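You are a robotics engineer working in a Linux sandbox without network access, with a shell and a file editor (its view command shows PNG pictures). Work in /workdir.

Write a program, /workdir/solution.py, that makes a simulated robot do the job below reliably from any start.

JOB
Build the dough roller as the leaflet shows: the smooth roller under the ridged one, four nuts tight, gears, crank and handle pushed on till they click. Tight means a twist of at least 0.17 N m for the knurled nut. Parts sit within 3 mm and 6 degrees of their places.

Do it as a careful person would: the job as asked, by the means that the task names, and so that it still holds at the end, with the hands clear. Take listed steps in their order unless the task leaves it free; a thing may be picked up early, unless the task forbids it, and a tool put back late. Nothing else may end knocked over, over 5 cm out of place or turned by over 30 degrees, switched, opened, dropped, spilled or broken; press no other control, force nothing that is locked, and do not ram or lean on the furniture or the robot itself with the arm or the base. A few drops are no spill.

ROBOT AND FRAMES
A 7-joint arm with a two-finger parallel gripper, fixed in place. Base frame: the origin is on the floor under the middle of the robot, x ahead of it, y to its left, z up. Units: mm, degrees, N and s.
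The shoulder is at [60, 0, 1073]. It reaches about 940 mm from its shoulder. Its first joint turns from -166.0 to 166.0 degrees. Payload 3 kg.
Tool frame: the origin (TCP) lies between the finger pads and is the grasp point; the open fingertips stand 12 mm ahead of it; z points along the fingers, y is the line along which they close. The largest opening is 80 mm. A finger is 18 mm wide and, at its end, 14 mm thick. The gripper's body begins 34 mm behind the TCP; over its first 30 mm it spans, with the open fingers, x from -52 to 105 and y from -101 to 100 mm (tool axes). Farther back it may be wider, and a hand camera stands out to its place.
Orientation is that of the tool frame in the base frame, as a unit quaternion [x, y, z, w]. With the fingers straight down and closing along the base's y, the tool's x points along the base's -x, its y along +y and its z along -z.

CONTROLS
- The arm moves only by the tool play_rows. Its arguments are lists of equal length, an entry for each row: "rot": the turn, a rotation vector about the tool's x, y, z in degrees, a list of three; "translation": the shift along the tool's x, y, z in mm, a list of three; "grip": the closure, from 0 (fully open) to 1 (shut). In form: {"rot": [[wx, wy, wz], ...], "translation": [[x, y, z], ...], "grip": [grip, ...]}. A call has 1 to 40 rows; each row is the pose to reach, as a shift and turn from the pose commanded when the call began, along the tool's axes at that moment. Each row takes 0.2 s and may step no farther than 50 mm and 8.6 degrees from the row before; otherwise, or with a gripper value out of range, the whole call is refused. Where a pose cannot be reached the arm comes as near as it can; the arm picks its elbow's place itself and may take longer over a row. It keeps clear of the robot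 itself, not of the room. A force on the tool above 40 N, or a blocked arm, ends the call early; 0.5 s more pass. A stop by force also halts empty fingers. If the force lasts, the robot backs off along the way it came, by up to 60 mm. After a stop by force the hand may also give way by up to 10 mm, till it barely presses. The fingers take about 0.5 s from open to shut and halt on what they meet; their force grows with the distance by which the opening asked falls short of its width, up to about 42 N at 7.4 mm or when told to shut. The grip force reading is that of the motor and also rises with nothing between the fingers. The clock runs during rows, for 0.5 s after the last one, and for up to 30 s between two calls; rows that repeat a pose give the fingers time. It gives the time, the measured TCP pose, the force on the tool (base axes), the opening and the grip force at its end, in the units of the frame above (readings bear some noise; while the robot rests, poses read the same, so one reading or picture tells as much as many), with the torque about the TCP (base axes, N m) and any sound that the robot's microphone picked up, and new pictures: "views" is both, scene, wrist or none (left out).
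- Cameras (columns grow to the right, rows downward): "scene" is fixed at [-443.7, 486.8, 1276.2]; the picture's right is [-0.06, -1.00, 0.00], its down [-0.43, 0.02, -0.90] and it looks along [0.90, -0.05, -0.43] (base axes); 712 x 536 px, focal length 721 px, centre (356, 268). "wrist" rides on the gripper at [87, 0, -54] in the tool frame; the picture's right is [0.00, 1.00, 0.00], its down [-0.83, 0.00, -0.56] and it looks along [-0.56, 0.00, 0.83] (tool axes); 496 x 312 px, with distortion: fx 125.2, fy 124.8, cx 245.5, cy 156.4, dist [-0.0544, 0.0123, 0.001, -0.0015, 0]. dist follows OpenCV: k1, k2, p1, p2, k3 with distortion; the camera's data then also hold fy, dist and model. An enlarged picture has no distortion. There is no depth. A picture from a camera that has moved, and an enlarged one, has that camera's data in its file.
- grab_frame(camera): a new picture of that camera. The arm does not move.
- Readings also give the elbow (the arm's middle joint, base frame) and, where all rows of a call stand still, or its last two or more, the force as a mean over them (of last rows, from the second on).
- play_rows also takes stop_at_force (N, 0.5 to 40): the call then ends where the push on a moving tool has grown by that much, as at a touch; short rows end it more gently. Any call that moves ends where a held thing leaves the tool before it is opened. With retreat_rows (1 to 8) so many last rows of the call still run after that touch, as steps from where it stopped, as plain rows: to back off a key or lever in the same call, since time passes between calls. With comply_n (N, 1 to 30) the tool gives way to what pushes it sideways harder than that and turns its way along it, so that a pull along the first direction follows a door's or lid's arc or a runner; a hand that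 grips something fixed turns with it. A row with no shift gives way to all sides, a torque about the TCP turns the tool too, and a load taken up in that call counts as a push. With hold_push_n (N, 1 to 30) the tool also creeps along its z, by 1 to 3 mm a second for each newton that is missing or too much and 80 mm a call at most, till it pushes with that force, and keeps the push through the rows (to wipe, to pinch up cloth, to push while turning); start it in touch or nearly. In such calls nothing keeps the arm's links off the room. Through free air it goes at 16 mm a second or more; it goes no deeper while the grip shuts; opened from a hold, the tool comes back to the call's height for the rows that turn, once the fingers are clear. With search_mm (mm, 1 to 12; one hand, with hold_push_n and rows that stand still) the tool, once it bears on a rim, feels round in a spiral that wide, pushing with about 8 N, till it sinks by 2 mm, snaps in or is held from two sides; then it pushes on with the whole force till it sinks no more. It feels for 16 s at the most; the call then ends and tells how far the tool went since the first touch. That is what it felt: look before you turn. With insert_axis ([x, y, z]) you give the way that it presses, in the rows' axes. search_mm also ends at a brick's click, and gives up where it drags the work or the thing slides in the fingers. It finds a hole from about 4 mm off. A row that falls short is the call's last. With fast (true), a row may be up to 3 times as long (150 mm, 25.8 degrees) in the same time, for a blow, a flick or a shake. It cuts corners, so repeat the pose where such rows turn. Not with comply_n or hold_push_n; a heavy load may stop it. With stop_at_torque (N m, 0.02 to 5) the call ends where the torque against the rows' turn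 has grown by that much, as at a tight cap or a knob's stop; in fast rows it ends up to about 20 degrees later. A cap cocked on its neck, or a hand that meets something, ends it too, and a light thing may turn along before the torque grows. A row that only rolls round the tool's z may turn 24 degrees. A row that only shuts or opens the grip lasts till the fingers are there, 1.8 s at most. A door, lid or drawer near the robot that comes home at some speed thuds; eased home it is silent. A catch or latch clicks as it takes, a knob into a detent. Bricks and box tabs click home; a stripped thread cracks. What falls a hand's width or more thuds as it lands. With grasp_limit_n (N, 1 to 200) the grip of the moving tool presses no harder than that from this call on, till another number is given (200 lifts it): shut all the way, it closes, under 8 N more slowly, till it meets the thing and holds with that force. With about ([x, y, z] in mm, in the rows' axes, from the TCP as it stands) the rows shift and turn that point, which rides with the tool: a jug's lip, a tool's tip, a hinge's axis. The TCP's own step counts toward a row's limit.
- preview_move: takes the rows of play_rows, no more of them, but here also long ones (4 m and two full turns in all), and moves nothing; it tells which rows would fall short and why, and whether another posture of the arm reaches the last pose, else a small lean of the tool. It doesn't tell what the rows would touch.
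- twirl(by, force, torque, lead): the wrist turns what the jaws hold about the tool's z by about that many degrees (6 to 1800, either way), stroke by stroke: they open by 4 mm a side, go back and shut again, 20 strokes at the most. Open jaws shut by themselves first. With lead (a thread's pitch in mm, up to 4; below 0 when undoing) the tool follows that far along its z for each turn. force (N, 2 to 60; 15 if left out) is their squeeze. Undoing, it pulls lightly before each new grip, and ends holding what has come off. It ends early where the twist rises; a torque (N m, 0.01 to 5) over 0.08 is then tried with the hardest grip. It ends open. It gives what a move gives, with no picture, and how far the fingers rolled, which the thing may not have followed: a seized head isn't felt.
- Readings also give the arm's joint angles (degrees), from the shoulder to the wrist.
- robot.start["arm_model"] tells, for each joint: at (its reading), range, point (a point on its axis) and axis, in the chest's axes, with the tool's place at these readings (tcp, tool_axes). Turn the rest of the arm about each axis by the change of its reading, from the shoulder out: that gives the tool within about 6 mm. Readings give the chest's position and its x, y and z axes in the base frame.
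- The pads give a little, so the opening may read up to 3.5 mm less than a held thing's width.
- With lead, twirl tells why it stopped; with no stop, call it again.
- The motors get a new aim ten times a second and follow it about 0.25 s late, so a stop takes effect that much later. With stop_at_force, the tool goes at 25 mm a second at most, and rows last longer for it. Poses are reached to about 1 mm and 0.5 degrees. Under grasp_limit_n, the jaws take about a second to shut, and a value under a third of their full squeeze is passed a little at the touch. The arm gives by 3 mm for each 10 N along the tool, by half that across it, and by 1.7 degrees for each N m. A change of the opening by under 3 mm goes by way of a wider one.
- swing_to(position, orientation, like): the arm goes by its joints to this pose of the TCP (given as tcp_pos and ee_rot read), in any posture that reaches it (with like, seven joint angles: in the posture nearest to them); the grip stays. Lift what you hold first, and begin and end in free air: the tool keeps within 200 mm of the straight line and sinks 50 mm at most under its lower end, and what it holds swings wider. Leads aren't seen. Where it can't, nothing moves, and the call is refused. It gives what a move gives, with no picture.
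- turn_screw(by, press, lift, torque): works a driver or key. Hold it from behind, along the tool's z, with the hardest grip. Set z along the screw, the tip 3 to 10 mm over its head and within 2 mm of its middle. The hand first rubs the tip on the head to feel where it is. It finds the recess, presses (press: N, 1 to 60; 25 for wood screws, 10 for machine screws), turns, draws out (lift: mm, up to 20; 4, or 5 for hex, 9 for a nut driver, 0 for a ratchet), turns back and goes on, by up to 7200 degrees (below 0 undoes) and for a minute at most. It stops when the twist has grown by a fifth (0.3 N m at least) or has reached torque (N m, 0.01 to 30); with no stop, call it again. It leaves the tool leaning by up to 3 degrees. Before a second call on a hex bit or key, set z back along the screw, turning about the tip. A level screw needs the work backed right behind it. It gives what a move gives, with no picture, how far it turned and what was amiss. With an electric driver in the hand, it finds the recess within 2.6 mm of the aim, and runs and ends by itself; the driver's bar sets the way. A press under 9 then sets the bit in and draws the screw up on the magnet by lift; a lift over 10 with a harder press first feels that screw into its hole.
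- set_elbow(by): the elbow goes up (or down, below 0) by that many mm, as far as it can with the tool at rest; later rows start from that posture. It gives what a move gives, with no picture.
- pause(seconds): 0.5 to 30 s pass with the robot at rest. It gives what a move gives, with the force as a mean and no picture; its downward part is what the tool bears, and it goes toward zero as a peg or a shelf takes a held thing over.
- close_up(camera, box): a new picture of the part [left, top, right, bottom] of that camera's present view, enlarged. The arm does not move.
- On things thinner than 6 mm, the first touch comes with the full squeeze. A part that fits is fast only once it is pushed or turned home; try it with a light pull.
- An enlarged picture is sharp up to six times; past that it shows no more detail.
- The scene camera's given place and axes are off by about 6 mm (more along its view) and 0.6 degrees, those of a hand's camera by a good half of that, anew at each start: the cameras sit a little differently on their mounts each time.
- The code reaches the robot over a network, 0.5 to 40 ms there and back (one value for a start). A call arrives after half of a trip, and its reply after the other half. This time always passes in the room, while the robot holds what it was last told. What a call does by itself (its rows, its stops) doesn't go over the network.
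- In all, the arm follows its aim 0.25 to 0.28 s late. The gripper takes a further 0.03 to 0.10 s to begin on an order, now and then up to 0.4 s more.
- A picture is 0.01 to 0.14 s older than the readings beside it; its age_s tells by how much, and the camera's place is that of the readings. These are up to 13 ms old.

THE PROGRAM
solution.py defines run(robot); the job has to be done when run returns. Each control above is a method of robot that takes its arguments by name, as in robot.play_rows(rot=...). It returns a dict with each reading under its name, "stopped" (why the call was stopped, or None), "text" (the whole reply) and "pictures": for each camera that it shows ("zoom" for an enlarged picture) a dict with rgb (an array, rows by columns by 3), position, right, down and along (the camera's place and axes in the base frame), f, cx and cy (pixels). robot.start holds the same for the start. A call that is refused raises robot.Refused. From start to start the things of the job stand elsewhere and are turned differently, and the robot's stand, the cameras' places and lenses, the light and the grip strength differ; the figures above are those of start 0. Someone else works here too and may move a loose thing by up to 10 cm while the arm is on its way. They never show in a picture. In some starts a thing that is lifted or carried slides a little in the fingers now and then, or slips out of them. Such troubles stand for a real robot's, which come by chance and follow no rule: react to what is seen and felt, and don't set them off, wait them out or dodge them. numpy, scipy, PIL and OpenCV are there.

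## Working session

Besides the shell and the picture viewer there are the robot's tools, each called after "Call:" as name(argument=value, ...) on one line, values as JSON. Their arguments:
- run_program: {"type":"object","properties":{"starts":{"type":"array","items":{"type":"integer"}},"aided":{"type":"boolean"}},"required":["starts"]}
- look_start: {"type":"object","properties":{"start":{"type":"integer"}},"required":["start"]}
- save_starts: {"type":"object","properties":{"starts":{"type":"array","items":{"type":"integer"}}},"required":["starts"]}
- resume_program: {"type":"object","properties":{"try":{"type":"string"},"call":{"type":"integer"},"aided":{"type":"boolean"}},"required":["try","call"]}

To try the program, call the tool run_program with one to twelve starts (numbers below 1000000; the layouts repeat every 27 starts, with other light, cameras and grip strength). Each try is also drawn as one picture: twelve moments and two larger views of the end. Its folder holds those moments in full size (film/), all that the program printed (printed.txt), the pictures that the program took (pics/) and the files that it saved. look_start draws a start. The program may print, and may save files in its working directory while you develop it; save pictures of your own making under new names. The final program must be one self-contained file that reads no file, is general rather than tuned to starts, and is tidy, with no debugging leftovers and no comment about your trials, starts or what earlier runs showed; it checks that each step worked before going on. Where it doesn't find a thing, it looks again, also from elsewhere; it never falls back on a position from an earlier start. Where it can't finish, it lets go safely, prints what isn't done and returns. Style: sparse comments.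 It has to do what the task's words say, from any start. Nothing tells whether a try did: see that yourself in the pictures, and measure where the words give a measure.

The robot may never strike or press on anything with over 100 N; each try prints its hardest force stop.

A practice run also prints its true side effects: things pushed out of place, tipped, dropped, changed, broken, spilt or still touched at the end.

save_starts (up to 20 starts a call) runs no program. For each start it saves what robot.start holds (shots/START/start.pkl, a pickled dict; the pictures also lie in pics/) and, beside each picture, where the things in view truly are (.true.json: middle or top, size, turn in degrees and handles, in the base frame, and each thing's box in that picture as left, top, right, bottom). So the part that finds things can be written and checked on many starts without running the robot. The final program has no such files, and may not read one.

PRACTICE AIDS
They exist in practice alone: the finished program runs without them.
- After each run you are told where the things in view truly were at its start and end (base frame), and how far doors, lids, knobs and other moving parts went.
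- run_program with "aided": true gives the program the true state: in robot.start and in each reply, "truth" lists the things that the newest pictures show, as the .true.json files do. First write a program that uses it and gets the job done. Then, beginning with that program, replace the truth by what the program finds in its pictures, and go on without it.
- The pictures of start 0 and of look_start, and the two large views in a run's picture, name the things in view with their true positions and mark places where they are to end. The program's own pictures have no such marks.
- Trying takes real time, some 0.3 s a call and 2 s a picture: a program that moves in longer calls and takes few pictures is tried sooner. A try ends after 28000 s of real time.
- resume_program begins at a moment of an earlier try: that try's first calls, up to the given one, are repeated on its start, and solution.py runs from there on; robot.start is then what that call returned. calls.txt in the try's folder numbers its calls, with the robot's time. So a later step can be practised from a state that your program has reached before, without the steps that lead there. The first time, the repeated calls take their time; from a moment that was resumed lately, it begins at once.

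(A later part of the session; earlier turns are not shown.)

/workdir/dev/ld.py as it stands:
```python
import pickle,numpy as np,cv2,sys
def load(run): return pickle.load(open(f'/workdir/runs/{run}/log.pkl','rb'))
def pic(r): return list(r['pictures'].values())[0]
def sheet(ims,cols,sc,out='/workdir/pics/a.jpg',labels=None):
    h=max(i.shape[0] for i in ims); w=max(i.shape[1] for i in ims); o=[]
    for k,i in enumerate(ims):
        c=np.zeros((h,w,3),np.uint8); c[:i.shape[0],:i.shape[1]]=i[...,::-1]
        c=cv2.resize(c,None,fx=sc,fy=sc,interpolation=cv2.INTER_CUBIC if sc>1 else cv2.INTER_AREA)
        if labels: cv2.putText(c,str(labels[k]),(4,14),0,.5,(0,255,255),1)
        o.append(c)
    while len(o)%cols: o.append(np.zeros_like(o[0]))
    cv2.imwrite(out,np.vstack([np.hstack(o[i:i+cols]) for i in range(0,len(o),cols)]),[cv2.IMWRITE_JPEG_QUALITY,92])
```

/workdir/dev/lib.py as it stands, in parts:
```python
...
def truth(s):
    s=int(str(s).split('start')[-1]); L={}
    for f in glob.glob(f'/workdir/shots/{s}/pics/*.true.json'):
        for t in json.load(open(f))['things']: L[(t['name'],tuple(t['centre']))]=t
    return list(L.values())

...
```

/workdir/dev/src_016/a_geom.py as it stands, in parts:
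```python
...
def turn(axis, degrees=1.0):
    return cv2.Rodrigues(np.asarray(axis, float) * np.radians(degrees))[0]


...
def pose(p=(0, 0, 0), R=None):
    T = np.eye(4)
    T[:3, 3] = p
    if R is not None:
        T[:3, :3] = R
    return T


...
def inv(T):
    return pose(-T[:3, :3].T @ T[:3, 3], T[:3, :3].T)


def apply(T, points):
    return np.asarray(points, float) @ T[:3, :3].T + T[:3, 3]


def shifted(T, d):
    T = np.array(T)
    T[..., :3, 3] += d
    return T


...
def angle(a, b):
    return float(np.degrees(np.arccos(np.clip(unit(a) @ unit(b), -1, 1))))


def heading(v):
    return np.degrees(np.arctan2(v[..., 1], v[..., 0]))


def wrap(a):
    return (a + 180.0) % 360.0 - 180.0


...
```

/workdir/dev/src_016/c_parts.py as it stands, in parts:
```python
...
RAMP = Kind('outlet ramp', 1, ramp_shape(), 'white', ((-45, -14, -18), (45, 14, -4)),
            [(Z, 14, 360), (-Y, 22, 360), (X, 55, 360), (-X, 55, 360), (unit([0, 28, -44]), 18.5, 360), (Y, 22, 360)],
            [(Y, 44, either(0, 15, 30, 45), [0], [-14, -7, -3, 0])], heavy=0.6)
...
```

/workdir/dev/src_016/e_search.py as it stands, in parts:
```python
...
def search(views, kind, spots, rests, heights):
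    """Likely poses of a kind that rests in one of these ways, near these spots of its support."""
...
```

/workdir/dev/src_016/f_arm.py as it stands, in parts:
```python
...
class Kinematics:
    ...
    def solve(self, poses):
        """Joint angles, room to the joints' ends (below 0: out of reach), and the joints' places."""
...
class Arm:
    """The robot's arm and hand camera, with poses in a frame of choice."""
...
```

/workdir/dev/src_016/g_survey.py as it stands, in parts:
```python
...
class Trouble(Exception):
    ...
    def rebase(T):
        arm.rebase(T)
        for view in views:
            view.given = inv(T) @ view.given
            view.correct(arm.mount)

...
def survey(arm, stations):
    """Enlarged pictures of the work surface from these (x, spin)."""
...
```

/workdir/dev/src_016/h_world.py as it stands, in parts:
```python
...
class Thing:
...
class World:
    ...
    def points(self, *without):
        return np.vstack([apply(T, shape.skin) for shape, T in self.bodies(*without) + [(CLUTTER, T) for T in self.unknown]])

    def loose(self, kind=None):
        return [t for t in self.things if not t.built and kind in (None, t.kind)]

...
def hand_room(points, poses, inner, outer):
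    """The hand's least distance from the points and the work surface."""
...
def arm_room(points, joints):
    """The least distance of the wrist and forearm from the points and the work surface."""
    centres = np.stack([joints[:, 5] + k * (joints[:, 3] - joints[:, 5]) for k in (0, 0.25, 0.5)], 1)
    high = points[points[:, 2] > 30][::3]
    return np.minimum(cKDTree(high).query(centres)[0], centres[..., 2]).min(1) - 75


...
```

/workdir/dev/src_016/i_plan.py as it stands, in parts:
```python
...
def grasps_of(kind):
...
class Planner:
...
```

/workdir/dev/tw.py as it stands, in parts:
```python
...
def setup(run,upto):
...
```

```bash
cd /workdir/dev; grep -n -E "found|TROUBLE|STEP|gone|look middle|plan middle" ../runs/016_start7/log.txt | cut -d: -f2- | cut -c1-150 | awk 'NR<=62'; python - <<'E'
import pickle
d=pickle.load(open('/workdir/shots/7/start.pkl','rb'))
print(d['arm_model']['range'])
E
```

```text
[37 48 65]   found feed block 1.46 [-431.95   93.61   36.87] [-0.01  0.02  1.  ]
[37 48 96]   found ridged roller 1.51 [ 225.25 -160.63   21.95] [0. 0. 1.]
[37 48 145]   found smooth roller 1.10 [ -20.19 -160.53   21.94] [0.   0.01 1.  ]
[37 48 168]   found guard plate 1.62 [-290.25  -25.78    6.98] [ 0. -0.  1.]
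[37 48 182]   found tall block 1.60 [-412.48  -43.55   27.49] [ 0. -0.  1.]
[37 48 182]   found tall block 1.57 [-382.45 -171.08   27.54] [0. 0. 1.]
[37 48 190]   found middle block 1.52 [-145.98   68.6    20.95] [0. 0. 1.]
[37 48 190]   found middle block 0.88 [ 231.68 -161.51    7.92] [1. 0. 0.]
[37 48 201]   found cap block 1.62 [-189.04 -184.02   12.03] [-0.  0.  1.]
[37 48 201]   found cap block 1.56 [-151.9   -28.74   12.  ] [0. 0. 1.]
[37 48 211]   found gear 1.25 [276.35  16.27  20.  ] [-0.   -0.08  1.  ]
[37 48 211]   found gear 1.21 [276.36 -58.9   20.01] [-0.   -0.02  1.  ]
[37 48 218]   found knurled nut 1.65 [214.2   43.39   6.98] [-0. -0.  1.]
[37 48 218]   found knurled nut 1.52 [136.13  66.37   6.99] [-0.  0.  1.]
[37 48 218]   found knurled nut 1.48 [420.48  94.68   7.03] [-0. -0.  1.]
[37 48 218]   found knurled nut 1.45 [160.04  -2.76   6.97] [-0.  0.  1.]
[37 48 223]   found crank handle 1.43 [367.41 -95.14  14.97] [0.   0.02 1.  ]
[37 48 262]   found outlet ramp 1.43 [-238.2    96.69   25.15] [ 0. -0.  1.]
[37 48 300]   found roller crank 1.39 [335.24   9.22  19.01] [-0. -0.  1.]
[37 48 300] STEP outlet ramp
[71 139 484] STEP feed block
[92 174 546] STEP tall block
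[113 220 619] STEP tall block
[136 276 696] STEP smooth roller
[155 306 734] STEP middle block
[155 306 737] plan middle block True 74.00 [ 5.  0. 18.] c1.1 tilt45 lean(+0.5 +0.5) spin-140 z39 op80 sh0 | c1.1 tilt45 lean(+0.7 -0.0) spin180 z110 
[158 316 745] look middle block 0.99 0.91 moved [-1.05 -0.27 -0.17] [-0.05 -0.01 -0.08]
[158 316 745] plan middle block True 74.00 [ 5.  0. 18.] c1.0 tilt45 lean(+0.5 +0.4) spin-141 z39 op80 sh0 | c1.1 tilt45 lean(+0.7 -0.0) spin180 z110 
[177 363 856] STEP middle block
[177 363 862] TROUBLE the middle block cannot be grasped as it seems to lie
[180 372 871]   found middle block 0.99 [ 193.66 -161.68    7.9 ] [1. 0. 0.]
[180 372 891] TROUBLE the middle block cannot be grasped as it seems to lie
[183 390 901]   found middle block 0.99 [ 265.91 -160.27    7.9 ] [ 1. -0. -0.]
[183 390 917] TROUBLE the middle block cannot be grasped as it seems to lie
[186 406 928]   found middle block 0.95 [ 245.07 -161.61    7.92] [ 1. -0. -0.]
[186 406 943] TROUBLE the middle block cannot be grasped as it seems to lie
[189 422 953]   found middle block 0.92 [ 226.92 -161.42    7.91] [ 1. -0. -0.]
[189 422 958] TROUBLE the middle block cannot be grasped as it seems to lie
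[192 429 964]   found middle block 0.98 [ 193.77 -161.61    7.9 ] [ 1. -0. -0.]
[192 429 978] TROUBLE the middle block cannot be grasped as it seems to lie
[195 444 990]   found middle block 0.94 [ 236.07 -161.13    7.91] [ 1. -0. -0.]
[195 444 994] TROUBLE the middle block cannot be grasped as it seems to lie
[198 451 1001]   found middle block 1.00 [ 193.24 -161.61    7.89] [ 1.  0. -0.]
[198 451 1013] TROUBLE the middle block cannot be grasped as it seems to lie
[[-164.0, 164.0], [-99.0, 99.0], [-164.0, 164.0], [6.0, 174.0], [-164.0, 164.0], [-33.0, 179.0], [-209.0, 119.0]]
```

```bash
cd /workdir/dev; cat lib.py tw.py | head -120; cat t14.py; cat vv.py
```

```text
import glob,os
for _f in sorted(glob.glob('/workdir/dev/src/*.py')):
    exec(compile(open(_f).read(),_f,'exec'))
from ld import *
np.set_printoptions(precision=2,suppress=True,linewidth=170)
def draw(view,items,sc=2,crop=None):
    im=cv2.resize(np.ascontiguousarray(view.rgb),None,fx=sc,fy=sc,interpolation=cv2.INTER_CUBIC)
    for shape,T in items:
        p,uv,n,w=seen_edges(view,shape,view.to_camera@T)
        for (u,v) in (uv+.5)*sc-.5: cv2.circle(im,(int(round(u*8)),int(round(v*8))),9,(255,0,255),-1,cv2.LINE_AA,3)
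    return im
def note(*a): print(*a)
def keep(*a): pass
def unplain(t):
    if isinstance(t,dict) and 'view' in t:
        v=View.__new__(View); v.cast=None; v.__dict__.update(t['view']); v._smooth=None
        v.blockers=[(hand_shape(v.hand[1]),v.hand[0],1.5)] if hasattr(v,'hand') else []
        return v
    if isinstance(t,list): return [unplain(a) for a in t]
    if isinstance(t,dict): return {k:unplain(v) for k,v in t.items()}
    return t
def kept(run,name):
    return unplain(pickle.load(open(glob.glob(f'/workdir/runs/{run}*/{name}.pkl')[0],'rb')))
import json
def truth(s):
    s=int(str(s).split('start')[-1]); L={}
    for f in glob.glob(f'/workdir/shots/{s}/pics/*.true.json'):
        for t in json.load(open(f))['things']: L[(t['name'],tuple(t['centre']))]=t
    return list(L.values())

def survey_data(r,n=14):
    d=kept(r,'survey')
    if 'kit' in d:
        cal=kept(r,'calibration')
        for v in cal+d['views']:
            m=inv(v.given)@v.T; v.given=inv(d['kit'])@v.given; v.correct(m); v.blockers=[(b[0],inv(d['kit'])@b[1],b[2]) for b in v.blockers]
        c=board_colour(cal)
        for v in d['views']: v.cast=c
    return d['views'][:n],d.get('kit',d.get('frame'))

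def pic_of(run,n,kind='zoom'):
    f=glob.glob(f'/workdir/runs/{run}/pics/{n:03d}_{kind}.png')[0]
    d=json.load(open(f[:-4]+'.json')); d['rgb']=cv2.imread(f)[...,::-1].copy(); return d
def zooms(run): return sorted(int(os.path.basename(f)[:3]) for f in glob.glob(f'/workdir/runs/{run}/pics/*_zoom.png'))
def call_map(run):
    cs=[int(l.split()[0]) for l in open(f'/workdir/runs/{run}/calls.txt') if 'close_up' in l]
    return dict(zip(cs,zooms(run)))
from lib import *
import pickle,time
def setup(run,upto):
    s=int(run.split('start')[-1])
    class R: pass
    R.start=pickle.load(open(f'/workdir/shots/{s}/start.pkl','rb'))
    d=pickle.load(open(f'/workdir/runs/{run}/survey.pkl','rb')); frame=d.get('kit',d.get('frame'))
    arm=Arm(R); arm.rebase(frame); w=World(); P=Planner(arm,w)
    for n,T in pickle.load(open(f'/tmp/things_{run}.pkl','rb')):
        k=[k for k in KINDS if k.name==n][0]
        w.things.append(Thing(k,T)); w.note_cradle(w.things[-1])
    for k,s in leaflet()[:upto]:
        if k is not NUT: w.things.remove(w.loose(k)[0])
        w.things.append(Thing(k,s.poses[0],True))
    return arm,w,P
from lib import *
import lib,sys
lib.note=lambda *a:None
spots=grid((-600,540),(-250,270))
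for r in sys.argv[2:]:
    views,frame=survey_data(r,40); w=World()
    for kind in [k for k in KINDS if k.name.startswith(tuple(sys.argv[1].split(',')))]:
        out=[]
        for T in search(views,kind,spots,kind.usual,(0,-10)):
            if not w.clashes(kind,T):
                fit=refine(views,kind,T,(3,2,1.5,1)); out.append((round(fit.share,2),round(float(agreement(views,kind,fit.T)),2),np.round(fit.T[:3,3]).astype(int).tolist()))
        out.sort(key=lambda o:-o[0]-o[1])
        seen=[]
        for o in out:
            if all(norm(np.subtract(o[2],p[2]))>12 for p in seen): seen.append(o)
        print(r,len(views),kind.name,[(float(a),b,c) for a,b,c in seen[:3]],flush=True)
import sys
from lib import *
SH={'BASE':BASE,'EASEL':EASEL,**{k.name:k.shape for k in KINDS},**{k.name+'/c':k.cradle for k in KINDS}}
def vload(run,n):
    d=pickle.load(open(f'/workdir/runs/{run}/v{n:04d}.pkl','rb')); d['view']=unplain(d['view'])
    d['view'].blockers+=[(SH[a],P,g) for a,P,g in d['blockers']]
    return d['view'],d['T']
if __name__=='__main__':
    ims=[];labs=[];run=None;raw=False
    for a in sys.argv[3:]:
        if 'start' in a: run=a; continue
        raw=a.endswith('r'); n=int(a.rstrip('r'))
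        ims.append(cv2.resize(np.ascontiguousarray(vload(run,n)[0].rgb),None,fx=2,fy=2,interpolation=cv2.INTER_CUBIC) if raw else cv2.imread(f'/workdir/runs/{run}/v{n:04d}.jpg')[...,::-1]); labs.append(run[-2:]+':'+a)
    sheet(ims,int(sys.argv[1]),float(sys.argv[2]),labels=labs)
```

```bash
cd /workdir/dev; timeout 500 python t14.py middle 016_start7 015_start7 014_start7; grep -h "found middle" ../runs/01[45]_start7/log.txt | head; python - <<'E'
import re,glob,collections
import numpy as np
d=collections.defaultdict(list)
for f in sorted(glob.glob('/workdir/runs/01[4-7]_*/log.txt')):
    for l in open(f):
        if 'STEP' in l: break
        m=re.search(r'found (\D+) (\d\.\d+)',l)
        if m: d[m.group(1)].append(float(m.group(2)))
for k,v in d.items(): print(k,len(v),np.sort(v)[:7],np.median(v))
E
```

```text
016_start7 12 middle block [(0.92, 0.6, [-146, 69, 21]), (0.57, 0.33, [201, -162, 8]), (0.58, 0.3, [214, -162, 8])]
015_start7 12 middle block [(0.93, 0.58, [-146, 68, 21]), (0.79, 0.35, [-480, -202, 9]), (0.75, 0.33, [-457, -196, 28])]
014_start7 12 middle block [(0.92, 0.57, [-146, 68, 21]), (0.81, 0.35, [-480, -202, 9]), (0.66, 0.3, [244, -162, 8])]
[34 44 140]   found middle block 1.48 [-145.88   68.27   21.38] [0. 0. 1.]
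[34 44 140]   found middle block 1.18 [-480.32 -202.32    9.  ] [0. 0. 1.]
[35 44 126]   found middle block 1.51 [-145.79   68.34   21.22] [ 0. -0.  1.]
[35 44 126]   found middle block 1.14 [-480.02 -202.41    8.89] [ 0. -0.  1.]
[171 312 652]   found middle block 1.38 [-418.02  -85.65    7.88] [ 1. -0. -0.]
[414 823 1915]   found middle block 1.63 [-328.26  -90.14   15.03] [0.99 0.11 0.12]
feed block 23 [0.95 1.22 1.28 1.38 1.39 1.39 1.39] 1.44
ridged roller 23 [1.02 1.3  1.38 1.42 1.44 1.45 1.45] 1.5
smooth roller 22 [0.83 0.94 0.95 0.95 0.96 0.97 1.  ] 1.0550000000000002
guard plate 23 [1.33 1.4  1.41 1.43 1.49 1.5  1.52] 1.58
tall block 46 [1.26 1.26 1.28 1.29 1.29 1.34 1.34] 1.5
middle block 46 [0.88 0.95 1.13 1.13 1.14 1.14 1.18] 1.565
cap block 46 [1.25 1.29 1.46 1.47 1.47 1.47 1.5 ] 1.5750000000000002
gear 46 [0.92 1.1  1.11 1.13 1.13 1.14 1.15] 1.2850000000000001
knurled nut 92 [0.94 1.13 1.15 1.24 1.29 1.32 1.32] 1.51
crank handle 23 [1.27 1.31 1.36 1.37 1.38 1.4  1.41] 1.45
outlet ramp 23 [1.19 1.21 1.26 1.27 1.28 1.31 1.31] 1.41
roller crank 23 [1.28 1.33 1.33 1.34 1.34 1.34 1.34] 1.39
```

```bash
cd /workdir/dev; cat src/b_shape.py | sed -n 1,141p
```

```text
# ---------------------------------------------------------------- shapes


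class Shape:
    """Edges for fitting to pictures, and convex solids for hiding and clearance."""

    def __init__(self, step=3.0):
        self.step = step
        self.rows = []
        self.tubes = []
        self.solids = []
        self.hulls = []
        self.skin = []

    def edge(self, a, b, n1, n2=None, weight=1.0):
        a, b = np.asarray(a, float), np.asarray(b, float)
        count = max(1, round(norm(b - a) / self.step) - 1)
        for k in (np.arange(count) + 1) / (count + 1):
            self.rows.append([*(a + k * (b - a)), *unit(b - a), *n1, *(n1 if n2 is None else n2), weight])
        return self

    def ring(self, centre, normal, radius, rim=False, weight=1.0, arc=None):
        """A circle on a face; a rim is also seen from the side."""
        a, b = across(normal)
        count = max(14, round(6.3 * radius / self.step))
        for t in np.arange(count) * 2 * np.pi / count:
            out = np.cos(t) * a + np.sin(t) * b
            if arc is None or out @ arc > 0.25:
                self.rows.append([*(np.asarray(centre) + radius * out), *np.cross(normal, out), *normal,
                                  *(out if rim else normal), weight])
        return self

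    def solid(self, low, high, axis):
        """The convex prism between two like outlines."""
        mid = (low.mean(0) + high.mean(0)) / 2
        sides = unit(np.cross(np.roll(low, -1, 0) - low, axis))
        sides *= np.sign(((low - mid) * sides).sum(1))[:, None]
        normals = np.vstack([sides, -axis, axis])
        self.solids.append((normals, (normals * np.vstack([low, low[0], high[0]])).sum(1)))
        self.hulls.append(np.vstack([low, high]))
        rim = np.vstack([np.linspace(p, q, int(norm(q - p) / 6) + 1, endpoint=False)
                         for p, q in zip(low, np.roll(low, -1, 0))])
        rise = high[0] - low[0]
        self.skin += [rim + k * rise for k in np.linspace(0, 1, int(norm(rise) / 6) + 2)]
        for k in np.linspace(0, 1, int(np.ptp(low, axis=0).max() / 20) + 2)[:-1]:
            inner = low.mean(0) + k * (rim[::2] - low.mean(0))
            self.skin += [inner, inner + rise]
        return sides

    def prism(self, outline, axis, length, edges=True, gap=None):
        low = np.asarray(outline, float)
        high = low + axis * length
        sides = self.solid(low, high, axis)
        start = len(self.rows)
        for i in range(len(low) if edges else 0):
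            j = (i + 1) % len(low)
            self.edge(low[i], low[j], sides[i], -axis)
            self.edge(high[i], high[j], sides[i], axis)
            self.edge(low[i], high[i], sides[i], sides[i - 1])
        if gap:
            self.rows[start:] = [r for r in self.rows[start:] if not gap(r[:3])]
        return self

    def box(self, lo, hi, **options):
        outline = [(lo[0], lo[1], lo[2]), (hi[0], lo[1], lo[2]), (hi[0], hi[1], lo[2]), (lo[0], hi[1], lo[2])]
        return self.prism(outline, Z, hi[2] - lo[2], **options)

    def tube(self, a, b, radius, ends=(True, True), weight=1.0, inset=1.5):
        a, b = np.asarray(a, float), np.asarray(b, float)
        axis = unit(b - a)
        p, q = across(axis)
        t = np.arange(12)[:, None] * np.pi / 6
        outline = radius * (np.cos(t) * p + np.sin(t) * q)
        self.solid(a + outline, b + outline, axis)
        count = max(2, round(norm(b - a) / self.step))
        if weight:
            self.tubes.append((np.linspace(a + inset * axis, b - inset * axis, count), axis, radius, weight))
        for shown, centre, normal in zip(ends, (a, b), (-axis, axis)):
            if shown:
                self.ring(centre, normal, radius, rim=True, weight=weight)
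        return self

    def done(self):
        self.rows = np.array(self.rows).reshape(-1, 13)
        self.skin = np.vstack(self.skin)
        self.corners = np.vstack(self.hulls)
        self.lo, self.hi = self.corners.min(0), self.corners.max(0)
        self.middle = (self.lo + self.hi) / 2
        self.radius = float(np.linalg.norm(self.corners, axis=1).max())
        return self

    def holds(self, points, grow=0.0):
        return np.any([(points @ normals.T < offsets + grow).all(-1) for normals, offsets in self.solids], axis=0)

    def hides(self, eye, points, grow=-0.4):
        """Which points lie behind the solids, all in the shape's frame."""
        hidden = np.zeros(len(points), bool)
        rays = points - eye
        for normals, offsets in self.solids:
            room = offsets + grow - normals @ eye
            rate = rays @ normals.T
            t = room / np.where(np.abs(rate) < 1e-9, 1e-9, rate)
            enter = np.where(rate < 0, t, 0).max(1)
            leave = np.where(rate >= 0, t, 1).min(1)
            hidden |= np.maximum(enter, 0) < np.minimum(leave, 1)
        return hidden

    def outline(self, eye):
        """Points, directions and weights of the edges seen from eye."""
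        r = self.rows
        to_eye = unit(eye - r[:, :3])
        f1, f2 = (to_eye * r[:, 6:9]).sum(1), (to_eye * r[:, 9:12]).sum(1)
        keep = np.maximum(f1, f2) > 0.12
        crease = (np.minimum(f1, f2) > 0) & (f1 != f2)
        weight = r[:, 12] * np.where(crease, 0.4, 1.0)
        points, ways, weights = [r[keep, :3]], [r[keep, 3:6]], [weight[keep]]
        for centres, axis, radius, w in self.tubes:
            off = eye - centres[0]
            off = off - (off @ axis) * axis
            if norm(off) > 1.5 * radius:
                c = radius / norm(off)
                for side in (-1, 1):
                    points.append(centres + radius * (c * unit(off) + side * np.sqrt(1 - c * c) * np.cross(axis, unit(off))))
                    ways.append(np.tile(axis, (len(centres), 1)))
                    weights.append(np.full(len(centres), w))
        points, ways, weights = np.vstack(points), np.vstack(ways), np.concatenate(weights)
        keep = ~self.hides(eye, points)
        return points[keep], ways[keep], weights[keep]


def joined(bodies):
    """One shape made of several at their poses."""
    s = Shape()
    for shape, T in bodies:
        R, rows = T[:3, :3], shape.rows
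        s.rows += list(np.hstack([apply(T, rows[:, :3]), (rows[:, 3:12].reshape(-1, 3) @ R.T).reshape(-1, 9), rows[:, 12:]]))
        s.tubes += [(apply(T, centres), R @ axis, radius, weight) for centres, axis, radius, weight in shape.tubes]
        s.solids += [(normals @ R.T, offsets + normals @ R.T @ T[:3, 3]) for normals, offsets in shape.solids]
        s.hulls += [apply(T, hull) for hull in shape.hulls]
        s.skin.append(apply(T, shape.skin))
    return s.done()
```

```bash
cd /workdir/dev; cat src/d_view.py
```

```text
# ---------------------------------------------------------------- pictures


class View:
    """A picture with its camera; mount corrects the camera's given place."""

    def __init__(self, picture, mount=None, blockers=(), cast=None, to_frame=np.eye(4)):
        self.rgb = np.asarray(picture['rgb'])[..., :3]
        self.height, self.width = self.rgb.shape[:2]
        axes = np.column_stack([picture[k] for k in ('right', 'down', 'along')])
        self.given = to_frame @ pose(picture['position'], Rotation.from_matrix(axes).as_matrix())
        self.focal = np.array([picture['f'], picture.get('fy', picture['f'])], float)
        self.centre = np.array([picture['cx'], picture['cy']], float) - 0.5
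        self.dist = np.asarray(picture.get('dist', np.zeros(5)), float)
        self.blockers, self.cast = list(blockers), cast
        self.correct(np.eye(4) if mount is None else mount)
        self._smooth = None

    def correct(self, mount):
        self.T = self.given @ mount
        self.eye = self.T[:3, 3]
        self.to_camera = inv(self.T)

    @property
    def smooth(self):
        """Brightness and two colour differences."""
        if self._smooth is None:
            mix = np.array([[1 / 3, 1 / 3, 1 / 3], [-1.3, 0, 1.3], [-0.7, 1.4, -0.7]])
            self._smooth = cv2.GaussianBlur(cv2.transform(np.sqrt(self.rgb.astype(np.float32) + 8) * 16, mix), (0, 0), 0.8)
        return self._smooth

    def pixels(self, q):
        """Pixels of points in the camera's frame."""
        xy = q[..., :2] / np.maximum(q[..., 2:], 1.0)
        if self.dist.any():
            k1, k2, p1, p2, k3 = self.dist
            xy = np.clip(xy, -4, 4)
            x, y = xy[..., 0], xy[..., 1]
            r2 = x * x + y * y
            gain = 1 + r2 * (k1 + r2 * (k2 + r2 * k3))
            xy = np.stack([x * gain + 2 * p1 * x * y + p2 * (r2 + 2 * x * x),
                           y * gain + p1 * (r2 + 2 * y * y) + 2 * p2 * x * y], -1)
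        return xy * self.focal + self.centre

    def project(self, points):
        return self.pixels(apply(self.to_camera, points))

    def inside(self, uv, margin=3):
        return ((uv > margin) & (uv < np.array([self.width, self.height]) - 1 - margin)).all(-1)

    def rays(self, uv):
        K = np.array([[self.focal[0], 0, self.centre[0]], [0, self.focal[1], self.centre[1]], [0, 0, 1]])
        xy = cv2.undistortPointsIter(np.asarray(uv, float).reshape(-1, 1, 2), K, self.dist, None, None,
                                     (cv2.TERM_CRITERIA_COUNT, 25, 0)).reshape(-1, 2)
        return unit(np.column_stack([xy, np.ones(len(xy))]) @ self.T[:3, :3].T)

    def blocked(self, points, count=None):
        hidden = np.zeros(len(points), bool)
        for shape, T, grow in self.blockers[:count]:
            back = inv(T)
            hidden |= shape.hides(apply(back, self.eye), apply(back, points), grow)
        return hidden

    def sample(self, image, uv):
        uv = uv.astype(np.float32)
        flat = uv.reshape(len(uv), -1, 2)
        out = cv2.remap(image, flat[..., 0], flat[..., 1], cv2.INTER_LINEAR, borderMode=cv2.BORDER_REPLICATE)
        return out.reshape(uv.shape[:-1] + image.shape[2:])

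    def find_edges(self, uv, normals, reach):
        """Offset along each normal to the likeliest edge, and that edge's contrast."""
        steps = np.arange(-2 * int(reach + 3), 2 * int(reach + 3) + 1) * 0.5
        along = normals[:, ::-1] * [1, -1]
        grid = (uv[:, None, None] + steps[None, :, None, None] * normals[:, None, None]
                + np.array([-1.2, 0, 1.2])[None, None, :, None] * along[:, None, None])
        profile = self.sample(self.smooth, grid).mean(2)
        slope = np.linalg.norm(profile[:, 2:] - profile[:, :-2], axis=2)
        left, mid, right = slope[:, :-2], slope[:, 1:-1], slope[:, 2:]
        at = steps[2:-2]
        merit = np.where((mid >= left) & (mid > right), np.sqrt(mid), 0) * np.exp(-(at / reach) ** 2)
        i, best = np.arange(len(uv)), merit.argmax(1)
        l, m, r = left[i, best], mid[i, best], right[i, best]
        fine = np.clip(0.25 * (r - l) / np.maximum(2 * m - l - r, 1e-3), -0.25, 0.25)
        return at[best] + fine, np.where(merit[i, best] > 0, m, 0)


def seen_edges(view, shape, M, world=None):
    """The shape's edge points that the view shows; M takes the shape to the camera."""
    points, ways, weights = shape.outline(inv(M)[:3, 3])
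    q = apply(M, points)
    uv = view.pixels(q)
    along = view.pixels(apply(M, points + 0.1 * ways)) - uv
    keep = view.inside(uv) & (q[:, 2] > 10) & (np.linalg.norm(along, axis=1) > 0.025 * view.focal[0] / np.abs(q[:, 2]))
    if view.blockers and keep.any():
        keep &= ~view.blocked(apply(view.T, q))
    return points[keep], uv[keep], unit(along[keep])[:, ::-1] * [1, -1], weights[keep]


class Fit:
    """Parameters x, the share of edges found, their spread in pixels, and how well x is fixed."""

    def __init__(self, x, share, spread, count, sigma):
        self.x, self.share, self.spread, self.count, self.sigma = x, share, spread, count, sigma


def fit_edges(terms, loose, reaches=(4, 3, 2, 1.2, 0.8, 0.6), x0=None):
    """Fits parameters to edges. A term is (view, shape, f), where f(x) takes the shape to the camera."""
    loose = np.asarray(loose, float)
    x = np.zeros(len(loose)) if x0 is None else np.array(x0, float)
    result = Fit(x, 0.0, 9.0, 0, loose)
    for reach in reaches:
        J, e, w, prior, scale = [], [], [], [], []
        for view, shape, place in terms:
            M = place(x)
            points, uv, normals, weights = seen_edges(view, shape, M)
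            if len(points) < 3:
                continue
            pixels = max(1.5, reach * view.focal[0] / np.median(apply(M, points)[:, 2]))
            offset, contrast = view.find_edges(uv, normals, min(pixels, 30))
            J.append(np.column_stack([((view.pixels(apply(place(x + d), points)) - uv) * normals).sum(1) / 0.01
                                      for d in 0.01 * np.eye(len(x))]))
            e.append(offset)
            w.append(weights * np.clip((contrast - 0.8) / 4, 0, 1))
            prior.append(weights)
            scale.append(np.full(len(uv), pixels))
        if not J:
            return result
        J = np.vstack(J)
        e, w, prior, scale = (np.concatenate(a) for a in (e, w, prior, scale))
        dx = np.zeros(len(x))
        for width in (1.0, 0.6, 0.35, 0.35):
            robust = w / (1 + ((e - J @ dx) / np.maximum(width * scale, 0.7)) ** 2) ** 2
            H = (J.T * robust) @ J / 4 + np.diag(loose ** -2.0)
            dx = np.linalg.solve(H, J.T @ (robust * e) / 4 - x / loose ** 2)
        x = x + dx
        left = np.abs(e - J @ dx)
        near = np.clip(2.0 - left, 0, 1)
        result = Fit(x, float((w * near).sum() / prior.sum()),
                     float(np.sqrt((w * near * left ** 2).sum() / max((w * near).sum(), 1e-9))),
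                     int(len(e)), np.sqrt(np.diag(np.linalg.inv(H))))
    return result


def best_fit(terms, loose, tries=0, good=0.88, **options):
    """Fits from further starting points while too few of the edges are found."""
    loose, dice = np.asarray(loose, float), np.random.default_rng(0)
    best = fit_edges(terms, loose, **options)
    for k in range(tries):
        if best.share > good:
            break
        kick = dice.normal(size=len(loose)) * loose
        x0 = best.x + kick * (dice.random(len(loose)) < 0.4) if k % 2 else kick * 0.8
        fit = fit_edges(terms, loose, x0=x0, **options)
        best = max(best, fit, key=lambda f: f.share - 0.004 * ((f.x / loose) ** 2).sum())
    return best


def fit_pose(views, shape, T, loose=(8, 8, 8, 8, 8, 8), frame=None, **options):
    """Refines the pose T; loose gives the freedom along and about the axes of frame."""
    frame = pose(T[:3, 3]) if frame is None else frame
    within = inv(frame) @ T
    result = best_fit([(v, shape, lambda x, v=v: v.to_camera @ frame @ twist(x) @ within) for v in views], loose, **options)
    result.T = frame @ twist(result.x) @ within
    return result
```

```bash
cd /workdir/dev; cat mkthings.py; cat t20.py | head -40; sed -n 1,200p ../runs/016_start12/log.txt | grep -E "found|TROUBLE|STEP|frame" | cut -c1-130 | head -32; ls /tmp/things_*
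```

```text
import sys,time
from lib import *
import lib
lib.note=lambda *a:None
for r in sys.argv[1:]:
    t=time.time(); views,frame=survey_data(r,40); w=World()
    update(w,views,grid((-600,540),(-250,270)))
    miss=[k.name for k in KINDS if w.missing(k)]
    if miss: update(w,views,grid((-600,540),(-250,270)),thorough=True)
    pickle.dump([(t.kind.name,t.T) for t in w.things],open(f'/tmp/things_{r}.pkl','wb'))
    odd=[(t.kind.name,np.round(t.T[:3,3]).tolist(),np.round(t.T[2,:3],2).tolist()) for t in w.things if np.abs(t.T[2,:3]).max()<.997]
    print(r,len(views),'%.0fs'%(time.time()-t),'missing',miss,[k.name for k in KINDS if w.missing(k)],len(w.cradles),odd,flush=True)
from tw import *
import sys
run='014_start8'; steps=leaflet()
def case(kind,up,x,y,yaw):
    i=max(i for i,(k,s) in enumerate(steps) if k is kind)
    arm,w,P=setup(run,i)
    for t in w.loose(kind): w.things.remove(t)
    seat=steps[i][1].on(w.built(CRANK)[0].T if kind is HANDLE else w.base)
    R=align(up,Z); R=turn(Z,yaw-heading(R[:,0]))@R
    T=pose(np.array([x,y,floor_at(np.array([x,y,0.]))])-(kind.shape.corners@R[2]).min()*Z,R)
    th=Thing(kind,T); near=cKDTree(w.points()).query(apply(T,kind.shape.skin))[0].min(); w.things.append(th)
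    g=grasps_of(kind); fits=P.fits(th,seat); picks=P.picks(th,th.T,range(len(g.poses)))
    t0=time.time(); pl=P.plan([th],fits)
    print(kind.name,x,y,'near %.0f'%near,'grasps',len(g.poses),'fits',len(fits),'picks',len(picks),'groups',[len(a) for a in P.resting_places(th)],'spots',[s[:2] for s in P.free_spots(th,False)],'%.0fs'%(time.time()-t0))
    if pl: print('    ',pl.final,pl.thing.kind.name,'%.1f'%pl.cost,[(round(angle(c.tool[:3,2],-Z)),c.T[2,:3],c.T[:3,3]) for c in (pl.pick,pl.place)])
    return P,th,fits,picks
if __name__=='__main__':
    for a in ((GEAR,X,-359,50,0),(GEAR,X,-500,-81,0),(GEAR,X,-302,90,0),(NUT,X,11,-114,141),(NUT,X,-242,-160,142),(CRANK,CRANK.lies[1],-500,-32,-46),(CRANK,CRANK.lies[1],140,19,-153),(RIDGED,Z,-22,-111,3),(CAP,Z,133,58,26),(RAMP,-X,148,-13,75)): case(*a)
[19 32 32] frame [609.46 396.59 752.29] [-0.01 -0.01]
[36 46 67]   found feed block 1.52 [-386.81   69.43   38.05] [ 0. -0.  1.]
[36 46 99]   found ridged roller 1.50 [ 225.16 -160.18   21.97] [ 0.   -0.01  1.  ]
[36 46 146]   found smooth roller 1.12 [ -20.31 -160.41   22.05] [0.   0.01 1.  ]
[36 46 168]   found guard plate 1.53 [-290.52  -25.84    7.02] [-0.  0.  1.]
[36 46 180]   found tall block 1.64 [-409.76  -48.04   27.48] [-0. -0.  1.]
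[36 46 180]   found tall block 1.43 [-479.81 -110.26   15.4 ] [-0. -0.  1.]
[36 46 187]   found middle block 1.57 [-362.44 -168.36   20.96] [-0. -0.  1.]
[36 46 187]   found middle block 0.95 [ 248.94 -161.37    7.87] [ 1. -0. -0.]
[36 46 195]   found cap block 1.69 [-149.3   -87.71   12.  ] [ 0. -0.  1.]
[36 46 196]   found cap block 1.67 [-167.13 -169.97   12.01] [-0.  0.  1.]
[36 46 206]   found gear 1.31 [276.35 -58.4   20.03] [ 0.   -0.09  1.  ]
[36 46 206]   found gear 1.29 [275.95  16.8   19.99] [0.   0.06 1.  ]
[36 46 213]   found knurled nut 1.65 [421.17  13.98   7.02] [-0. -0.  1.]
[36 46 213]   found knurled nut 1.62 [190.89 -25.54   7.12] [-0. -0.  1.]
[36 46 213]   found knurled nut 1.62 [149.03 -65.37   7.06] [-0. -0.  1.]
[36 46 213]   found knurled nut 1.48 [ 433.61 -122.28    7.01] [-0.  0.  1.]
[36 46 221]   found crank handle 1.46 [368.27 -94.6   14.96] [0.   0.08 1.  ]
[36 46 256]   found outlet ramp 1.41 [-238.83  193.05   25.  ] [ 0. -0.  1.]
[36 46 296]   found roller crank 1.43 [334.99   9.6   19.07] [-0. -0.  1.]
[36 46 296] STEP outlet ramp
[36 46 317] TROUBLE the outlet ramp cannot be grasped as it seems to lie
[39 78 357]   found outlet ramp 1.22 [-231.75  176.56   26.84] [ 0.    1.   -0.05]
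[39 78 360] TROUBLE the outlet ramp cannot be grasped as it seems to lie
[42 89 384]   found outlet ramp 1.16 [-238.88  193.79   24.98] [ 0. -0.  1.]
[42 89 386] TROUBLE the outlet ramp cannot be grasped as it seems to lie
[45 99 406]   found outlet ramp 1.18 [-238.63  193.43   24.97] [ 0. -0.  1.]
[45 99 408] TROUBLE the outlet ramp cannot be grasped as it seems to lie
[48 112 429]   found outlet ramp 1.22 [-231.85  177.46   26.21] [ 0.03  1.   -0.07]
[48 112 431] TROUBLE the outlet ramp cannot be grasped as it seems to lie
[51 124 455]   found outlet ramp 1.22 [-233.14  179.88   20.96] [ 0.03  0.99 -0.15]
[51 124 456] TROUBLE the outlet ramp cannot be grasped as it seems to lie
/tmp/things_007_start0.pkl
/tmp/things_007_start1.pkl
/tmp/things_007_start5.pkl
/tmp/things_007_start8.pkl
/tmp/things_008_start14.pkl
/tmp/things_008_start19.pkl
/tmp/things_008_start2.pkl
/tmp/things_008_start3.pkl
/tmp/things_008_start6.pkl
/tmp/things_008_start9.pkl
/tmp/things_014_start0.pkl
/tmp/things_014_start1.pkl
/tmp/things_014_start3.pkl
/tmp/things_014_start5.pkl
/tmp/things_014_start6.pkl
/tmp/things_014_start7.pkl
/tmp/things_014_start8.pkl
```

```bash
cd /workdir/dev; cat > t21.py <<'E'
from lib import *
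import collections
def kit_truth(s):
    L=truth(s); g=lambda n:[t for t in L if t['name']==n]
    a,b=np.array(g('ridged roller')[0]['centre']),np.array(g('smooth roller')[0]['centre'])
    yaw=round(heading(a-b)/5)*5 if abs(heading(a-b)-round(heading(a-b)/5)*5)<.8 else heading(a-b)
    R=turn(Z,yaw); F=pose(a-R@[225.2+7.5,-160.5,22],R)
    return F,[(t['name'],apply(inv(F),np.array(t['centre'],float)),wrap(t['yaw']-yaw),t) for t in L]
if __name__=='__main__':
    d=collections.defaultdict(list)
    for s in range(20):
        try: F,L=kit_truth(s)
        except Exception as e: print(s,'fail',e); continue
        sh=apply(inv(F),np.array([60,0,1073.]))
        print(s,'sh',np.round(sh).astype(int),' '.join('%s(%d,%d,%d|%d)'%(n.split()[0][:3],*p,y) for n,p,y,t in L if n.split()[0] in('outlet','feed') or (n.split()[0] in ('tall','middle','cap','knurled') and (abs(p[0])>405 or p[1]>110 or p[1]<-190))))
E
python t21.py
```

```text
0 sh [-107 -670  321] fee(-472,16,34|147) out(-224,121,25|165) tal(-499,-130,15|-165)
1 sh [-107 -670  321] fee(-328,58,38|-14) out(-495,-94,13|179) tal(-481,-168,-4|-136) mid(-226,181,21|-59)
2 sh [-107 -520  321] fee(-309,171,38|41) out(-190,183,25|90) tal(-489,12,-4|42) mid(-104,120,21|-125)
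3 sh [  -6 -571  321] fee(-371,130,38|14) out(-243,172,25|102) tal(-364,-200,27|73) mid(-460,-52,17|93) knu(-74,117,7|-124)
4 sh [ -57 -621  321] fee(-198,137,38|148) out(-325,131,25|1) tal(-484,-106,15|78) mid(-419,103,21|-2) cap(-426,-47,12|-45) knu(204,-209,7|-75)
5 sh [-149 -602  321] fee(-482,19,31|72) out(-109,151,25|-127) tal(-464,-80,23|110)
6 sh [-157 -621  321] fee(-391,130,38|-165) out(-255,161,25|-40) tal(-463,-109,23|84) tal(-431,-184,27|102) mid(-468,20,16|-116) knu(-45,148,7|-9)
7 sh [ -57 -571  321] fee(-431,91,38|-157) out(-237,96,25|-121) tal(-411,-43,27|-26) mid(-478,-201,9|-80)
8 sh [-149 -552  321] fee(-389,50,38|178) out(-167,124,25|-168) tal(-356,149,27|68) tal(-485,-207,-4|-96) mid(-472,-107,-4|22) cap(-208,-203,12|-73) knu(438,-102,7|96)
9 sh [-107 -571  321] fee(-270,142,38|-3) out(-84,166,25|110) tal(-482,-22,-4|-76) cap(-496,-151,0|-85) knu(473,-100,-5|57)
10 sh [-157 -621  321] fee(-388,-168,38|-2) out(-173,111,25|177) tal(-484,-92,15|-17)
11 sh [  -8 -571  321] fee(-463,59,35|-151) out(-242,103,25|109) tal(-461,-75,23|108) tal(-349,139,27|93)
12 sh [-107 -670  321] fee(-386,69,38|-12) out(-237,192,25|-141) tal(-478,-109,15|-90) tal(-408,-48,27|175) mid(-484,-44,9|80)
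13 sh [ -57 -571  321] fee(-404,162,38|172) out(-142,141,25|142) mid(-458,-74,9|14)
14 sh [  43 -571  321] fee(-356,110,38|-78) out(-253,125,25|139) tal(-451,130,25|-116) mid(-163,-207,21|-77) mid(-458,-120,9|-7) cap(-144,171,12|44)
15 sh [-107 -520  321] fee(-464,78,34|131) out(-171,95,25|44) cap(-485,-24,0|83) cap(-487,-96,0|-43)
16 sh [ -49 -552  321] fee(-149,18,38|81) out(-214,174,25|-36) tal(-467,-74,15|3) tal(-487,-163,15|-68) mid(-417,44,21|178)
17 sh [  -7 -621  321] fee(-404,132,38|-3) out(-178,157,25|-98) tal(-477,-16,21|112) mid(-482,-103,9|-168) cap(-458,-197,8|62) knu(-78,111,7|-20)
18 sh [-107 -621  321] fee(-468,68,34|43) out(-168,119,25|101) tal(-470,-181,22|121) tal(-430,-67,27|-76) mid(-291,166,21|72)
19 sh [  -7 -621  321] fee(-506,32,10|60) out(-288,-141,25|-151) tal(-421,-103,27|110) tal(-492,-120,15|20) mid(-413,-173,21|-48) cap(-84,115,12|-128)
```

```bash
cd /workdir/dev; timeout 550 python mkthings.py 016_start12 016_start4 2>&1 | tail -3 &
cat > t22.py <<'E'
from lib import *
import pickle
run='016_start12'
class R: pass
R.start=pickle.load(open(f'/workdir/shots/12/start.pkl','rb'))
d=pickle.load(open(f'/workdir/runs/{run}/survey.pkl','rb')); frame=d['frame']
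arm=Arm(R); arm.rebase(frame); w=World(); P=Planner(arm,w)
th=Thing(RAMP,pose((-238.8,193.05,25),turn(Z,-141))); w.things.append(th)
g=grasps_of(RAMP); tools=th.T@g.poses
tilt=np.array([angle(t[:3,2],-Z) for t in tools])
print(arm.kinematics.shoulder)
for lim in (20,35,50,62,80):
    i=np.flatnonzero(tilt<lim)
    q,s,j=arm.kinematics.solve(tools[i]); q2,s2,_=arm.kinematics.solve(shifted(tools[i],45*Z))
    room=hand_room(np.zeros((0,3)),tools[i],44,51)
    k=np.argsort(-np.where(room>2.5,np.minimum(s,s2),-999))[:3]
    for a in k: print(lim,round(tilt[i[a]]),g.poses[i[a]][:3,3],'slack %.1f %.1f room %.1f'%(s[a],s2[a],room[a]),np.round(q[a]),arm_room(w.points(th),j[a:a+1]))
E
python t22.py; wait
```

```text
[-107.65 -668.8   320.9 ]
20 0 [45.  0.  0.] slack -72.3 -92.5 room 13.5 [  56.   90.   -0.   30.    0.   83. -118.] [114.51]
20 0 [30.  0. -3.] slack -91.2 -97.8 room 10.5 [  55.   91.   -0.   30.    0.   85. -119.] [102.64]
20 0 [30.  0.  0.] slack -92.2 -98.5 room 13.5 [  55.   91.   -0.   30.    0.   85. -119.] [103.14]
35 30 [45.  0. -3.] slack -52.0 -11.3 room 7.6 [  63.   95.  -11.   30.  -18.   66. -103.] [93.05]
35 0 [45.  0.  0.] slack -72.3 -92.5 room 13.5 [  56.   90.   -0.   30.    0.   83. -118.] [114.51]
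35 0 [30.  0. -3.] slack -91.2 -97.8 room 10.5 [  55.   91.   -0.   30.    0.   85. -119.] [102.64]
50 30 [45.  0. -3.] slack -52.0 -11.3 room 7.6 [  63.   95.  -11.   30.  -18.   66. -103.] [93.05]
50 45 [45.  0.  0.] slack -57.1 5.4 room 10.7 [ 67.  92. -18.  30. -30.  59. -91.] [67.37]
50 0 [45.  0.  0.] slack -72.3 -92.5 room 13.5 [  56.   90.   -0.   30.    0.   83. -118.] [114.51]
62 30 [45.  0. -3.] slack -52.0 -11.3 room 7.6 [  63.   95.  -11.   30.  -18.   66. -103.] [93.05]
62 45 [45.  0.  0.] slack -57.1 5.4 room 10.7 [ 67.  92. -18.  30. -30.  59. -91.] [67.37]
62 0 [45.  0.  0.] slack -72.3 -92.5 room 13.5 [  56.   90.   -0.   30.    0.   83. -118.] [114.51]
80 30 [45.  0. -3.] slack -52.0 -11.3 room 7.6 [  63.   95.  -11.   30.  -18.   66. -103.] [93.05]
80 45 [45.  0.  0.] slack -57.1 5.4 room 10.7 [ 67.  92. -18.  30. -30.  59. -91.] [67.37]
80 0 [45.  0.  0.] slack -72.3 -92.5 room 13.5 [  56.   90.   -0.   30.    0.   83. -118.] [114.51]
016_start12 12 43s missing [] [] 7 []
016_start4 12 45s missing [] [] 7 []
```

```bash
cd /workdir/dev; grep -E "found knur" ../runs/016_start4/log.txt | head -4 | cut -c1-120; sed -n '/^\[39[0-9] /,$p' ../runs/016_start4/log.txt | grep -v -E "twirl|nut seen" | cut -c1-170 | head -24; python - <<'E'
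from tw import *
arm,w,P=setup('016_start4',14)
print(arm.kinematics.shoulder)
for t in w.loose(): print(t.kind.name,t.T[:3,3])
E
```

```text
[37 49 200]   found knurled nut 1.57 [ 366.56 -188.63    7.03] [-0. -0.  1.]
[37 49 200]   found knurled nut 1.56 [ 227.16 -101.47    7.03] [-0. -0.  1.]
[37 49 200]   found knurled nut 1.41 [ 204.53 -209.69    7.04] [-0. -0.  1.]
[37 49 200]   found knurled nut 0.94 [440.95  60.03   6.98] [-0.  0.  1.]
[390 1280 2611] placed knurled nut 0.91 68 0.84 [-0.23 -1.02 -0.51] [-0.43  0.34 -0.  ] [ 74.77 -28.02 147.49]
[390 1280 2611] STEP knurled nut
[390 1280 2638] plan knurled nut False 24.00 [ 5.  0. 11.] c0.9 tilt15 lean(+0.2 +0.2) spin45 z18 op39 sh0 | c0.9 tilt15 lean(+0.2 +0.2) spin45 z18 op39 sh0 |
[392 1312 2651] go [437.41  56.49  82.98] height 102.98 off (1.55 0.48) [ 8. 67.  2. 51. -6. 47. 12.] None
[393 1312 2653] look knurled nut 0.70 0.91 moved [ 12.68   5.77 -11.98] [-0.01  0.   -0.04]
[393 1312 2655] TROUBLE the knurled nut cannot be grasped as it seems to lie
[394 1318 2657] go [423.13   6.44 260.  ] height 82.56 off (2.24 0.21) [ 6. 57.  5. 40. -4. 84.  0.] None
[396 1318 2660]   found knurled nut 1.60 [453.19  65.85  -5.01] [-0.  0.  1.]
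[396 1318 2661] TROUBLE the knurled nut cannot be grasped as it seems to lie
[397 1321 2663] go [422.71   6.46 260.  ] height 260.00 off (0.68 0.19) [ 6. 58.  5. 36. -4. 86.  0.] None
[399 1321 2665]   found knurled nut 1.61 [453.09  65.69  -5.01] [-0.  0.  1.]
[399 1321 2667] TROUBLE the knurled nut cannot be grasped as it seems to lie
[400 1325 2668] go [422.61   6.34 260.  ] height 259.83 off (1.24 0.30) [ 6. 58.  5. 36. -4. 86.  0.] None
[402 1325 2671]   found knurled nut 1.59 [453.06  65.92  -5.  ] [-0.  0.  1.]
[402 1325 2672] TROUBLE the knurled nut cannot be grasped as it seems to lie
[403 1329 2674] go [422.59   6.5  260.  ] height 260.00 off (0.96 0.19) [ 6. 57.  5. 39. -4. 84.  0.] None
[405 1329 2676]   found knurled nut 1.60 [453.12  65.85  -5.  ] [-0.  0.  1.]
[405 1329 2678] TROUBLE the knurled nut cannot be grasped as it seems to lie
[406 1333 2680] go [422.65   6.45 260.  ] height 259.33 off (0.72 0.19) [ 6. 57.  5. 38. -4. 85.  0.] None
[408 1333 2682]   found knurled nut 1.55 [453.07  65.8   -5.  ] [-0.  0.  1.]
[408 1333 2684] TROUBLE the knurled nut cannot be grasped as it seems to lie
[409 1336 2685] go [422.6    6.42 260.  ] height 260.00 off (0.38 0.49) [ 6. 58.  5. 38. -4. 85.  0.] None
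[411 1336 2688]   found knurled nut 1.58 [453.3   65.76  -5.01] [-0.  0.  1.]
[411 1336 2690] TROUBLE the knurled nut cannot be grasped as it seems to lie
[ -57.94 -618.66  320.42]
gear [275.99  16.81  19.99]
gear [276.16 -58.51  19.98]
knurled nut [ 366.56 -188.63    7.03]
knurled nut [ 227.16 -101.47    7.03]
knurled nut [ 204.53 -209.69    7.04]
knurled nut [440.95  60.03   6.98]
crank handle [366.91 -94.63  14.98]
roller crank [335.03   9.61  18.92]
```

```bash
cd /workdir/dev; grep -E "^\[(25[4-9]|26[0-4]) " ../runs/016_start11/log.txt | grep -E "found|look|TROUB" | cut -c1-140; echo; sed -n '/STEP roller crank/,$p' ../runs/016_start10/log.txt | cut -c1-170 | head -22; grep -i "force" ../runs/016_start10/printed.txt ../runs/016_start15/printed.txt | head; grep -n -i "above 40\|over 40\|40 n" ../runs/016_start1[05]/texts.txt | head
```

```text
[256 504 1079] TROUBLE the cap block was PULLED
[259 507 1084]   found cap block 1.57 [-149.27  -41.41   11.88] [ 0. -0.  1.]
[262 514 1090] look cap block 1.00 0.91 moved [-0.22  0.63 -0.14] [ 0.02  0.03 -0.31]

[518 1692 3293] STEP roller crank
[518 1692 3303] plan roller crank False 64.30 [ 21.  -20.5  10. ] c1.0 tilt16 lean(+0.3 -0.1) spin1 z29 op79 sh0 | c0.8 tilt15 lean(-0.3 -0.0) spin180 z19 op79 sh0 |
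[520 1710 3311] go [356.18  -4.29  93.96] height 113.96 off (1.88 0.30) [ 18.  64. -18.  56.   1.  57.  54.] None
[521 1710 3312] look roller crank 0.90 0.64 moved [-0.69  0.3  -0.12] [-0.03  0.01  0.01]
[521 1710 3312] plan roller crank False 64.30 [ 21.  -20.5  10. ] c0.6 tilt16 lean(+0.3 -0.1) spin1 z29 op79 sh0 | c0.8 tilt15 lean(-0.3 -0.0) spin180 z19 op79 sh0 |
[524 1716 3315] at grasp [-0.61  0.08 -0.11] [0.2  0.18 0.03] None
[525 1718 3317] gripped 63.50 64.30 [ 0.25 -0.01 -0.17]
[527 1720 3320] hold roller crank 0.82 [ 0.03 -0.35 -0.35  0.16  0.11 -0.14] [0.29 0.1  0.22 0.32 0.48 0.31]
[528 1722 3322] go [-210.51 -119.     63.54] height 223.54 off (597.71 179.68) [ 18.  53. -19.  56.  -0.  68.  52.] stopped in row 7: the held thing left the tool; the co
[529 1724 3323] TROUBLE the roller crank slipped out
[530 1726 3324] go [339.05 -27.59 260.  ] height 224.93 off (1.02 0.26) [ 8. 49. -5. 54.  4. 77. -1.] None
[532 1726 3327]   found roller crank 1.04 [354.26   8.98   0.  ] [1. 0. 0.]
[532 1726 3334] plan roller crank True 64.00 [ 21. -21.   0.] c2.0 tilt30 lean(+0.5 +0.0) spin1 z21 op79 sh0 | c2.8 tilt61 lean(-0.9 +0.1) spin9 z66 op70 sh0 |
[533 1738 3339] go [354.77 -12.01  86.  ] height 86.00 off (1.23 0.20) [ 28.  58. -27.  78.  -5.  31.  63.] None
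[534 1738 3342] look roller crank 0.29 0.64 moved [7.34 2.65 0.05] [-0.   -0.01 -3.82]
[534 1738 3342] TROUBLE the roller crank is not where it was
[535 1743 3345] go [338.72 -27.45 260.  ] height 86.53 off (1.76 0.34) [ 7. 49. -4. 54.  3. 78. -1.] None
[537 1743 3348]   found roller crank 1.04 [354.13   8.91  -0.  ] [ 1. -0.  0.]
[537 1743 3355] plan roller crank True 64.00 [ 21. -21.   0.] c2.0 tilt30 lean(+0.5 +0.0) spin1 z21 op79 sh0 | c2.8 tilt61 lean(-0.9 +0.1) spin9 z66 op70 sh0 |
[538 1755 3360] go [354.66 -12.08  86.  ] height 86.00 off (1.73 0.08) [ 27.  58. -26.  77.  -6.  32.  64.] None
[539 1755 3363] look roller crank 0.29 0.61 moved [6.93 2.3  0.05] [ 0.   -0.01 -3.61]
[539 1755 3363] TROUBLE the roller crank is not where it was
../runs/016_start10/texts.txt:2486:stops so far: 1, the hardest at 40 N
../runs/016_start10/texts.txt:2487:stopped in row 3: the force on the tool passed its limit at 40 N (the readings are from after the stop); the commanded pose is now the measured one
../runs/016_start10/texts.txt:2502:stops so far: 1, the hardest at 40 N
../runs/016_start10/texts.txt:2517:stops so far: 1, the hardest at 40 N
../runs/016_start10/texts.txt:2536:stops so far: 1, the hardest at 40 N
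../runs/016_start10/texts.txt:2551:stops so far: 1, the hardest at 40 N
../runs/016_start10/texts.txt:2568:stops so far: 1, the hardest at 40 N
../runs/016_start10/texts.txt:2583:stops so far: 1, the hardest at 40 N
../runs/016_start10/texts.txt:2598:stops so far: 1, the hardest at 40 N
../runs/016_start10/texts.txt:2613:stops so far: 1, the hardest at 40 N
```

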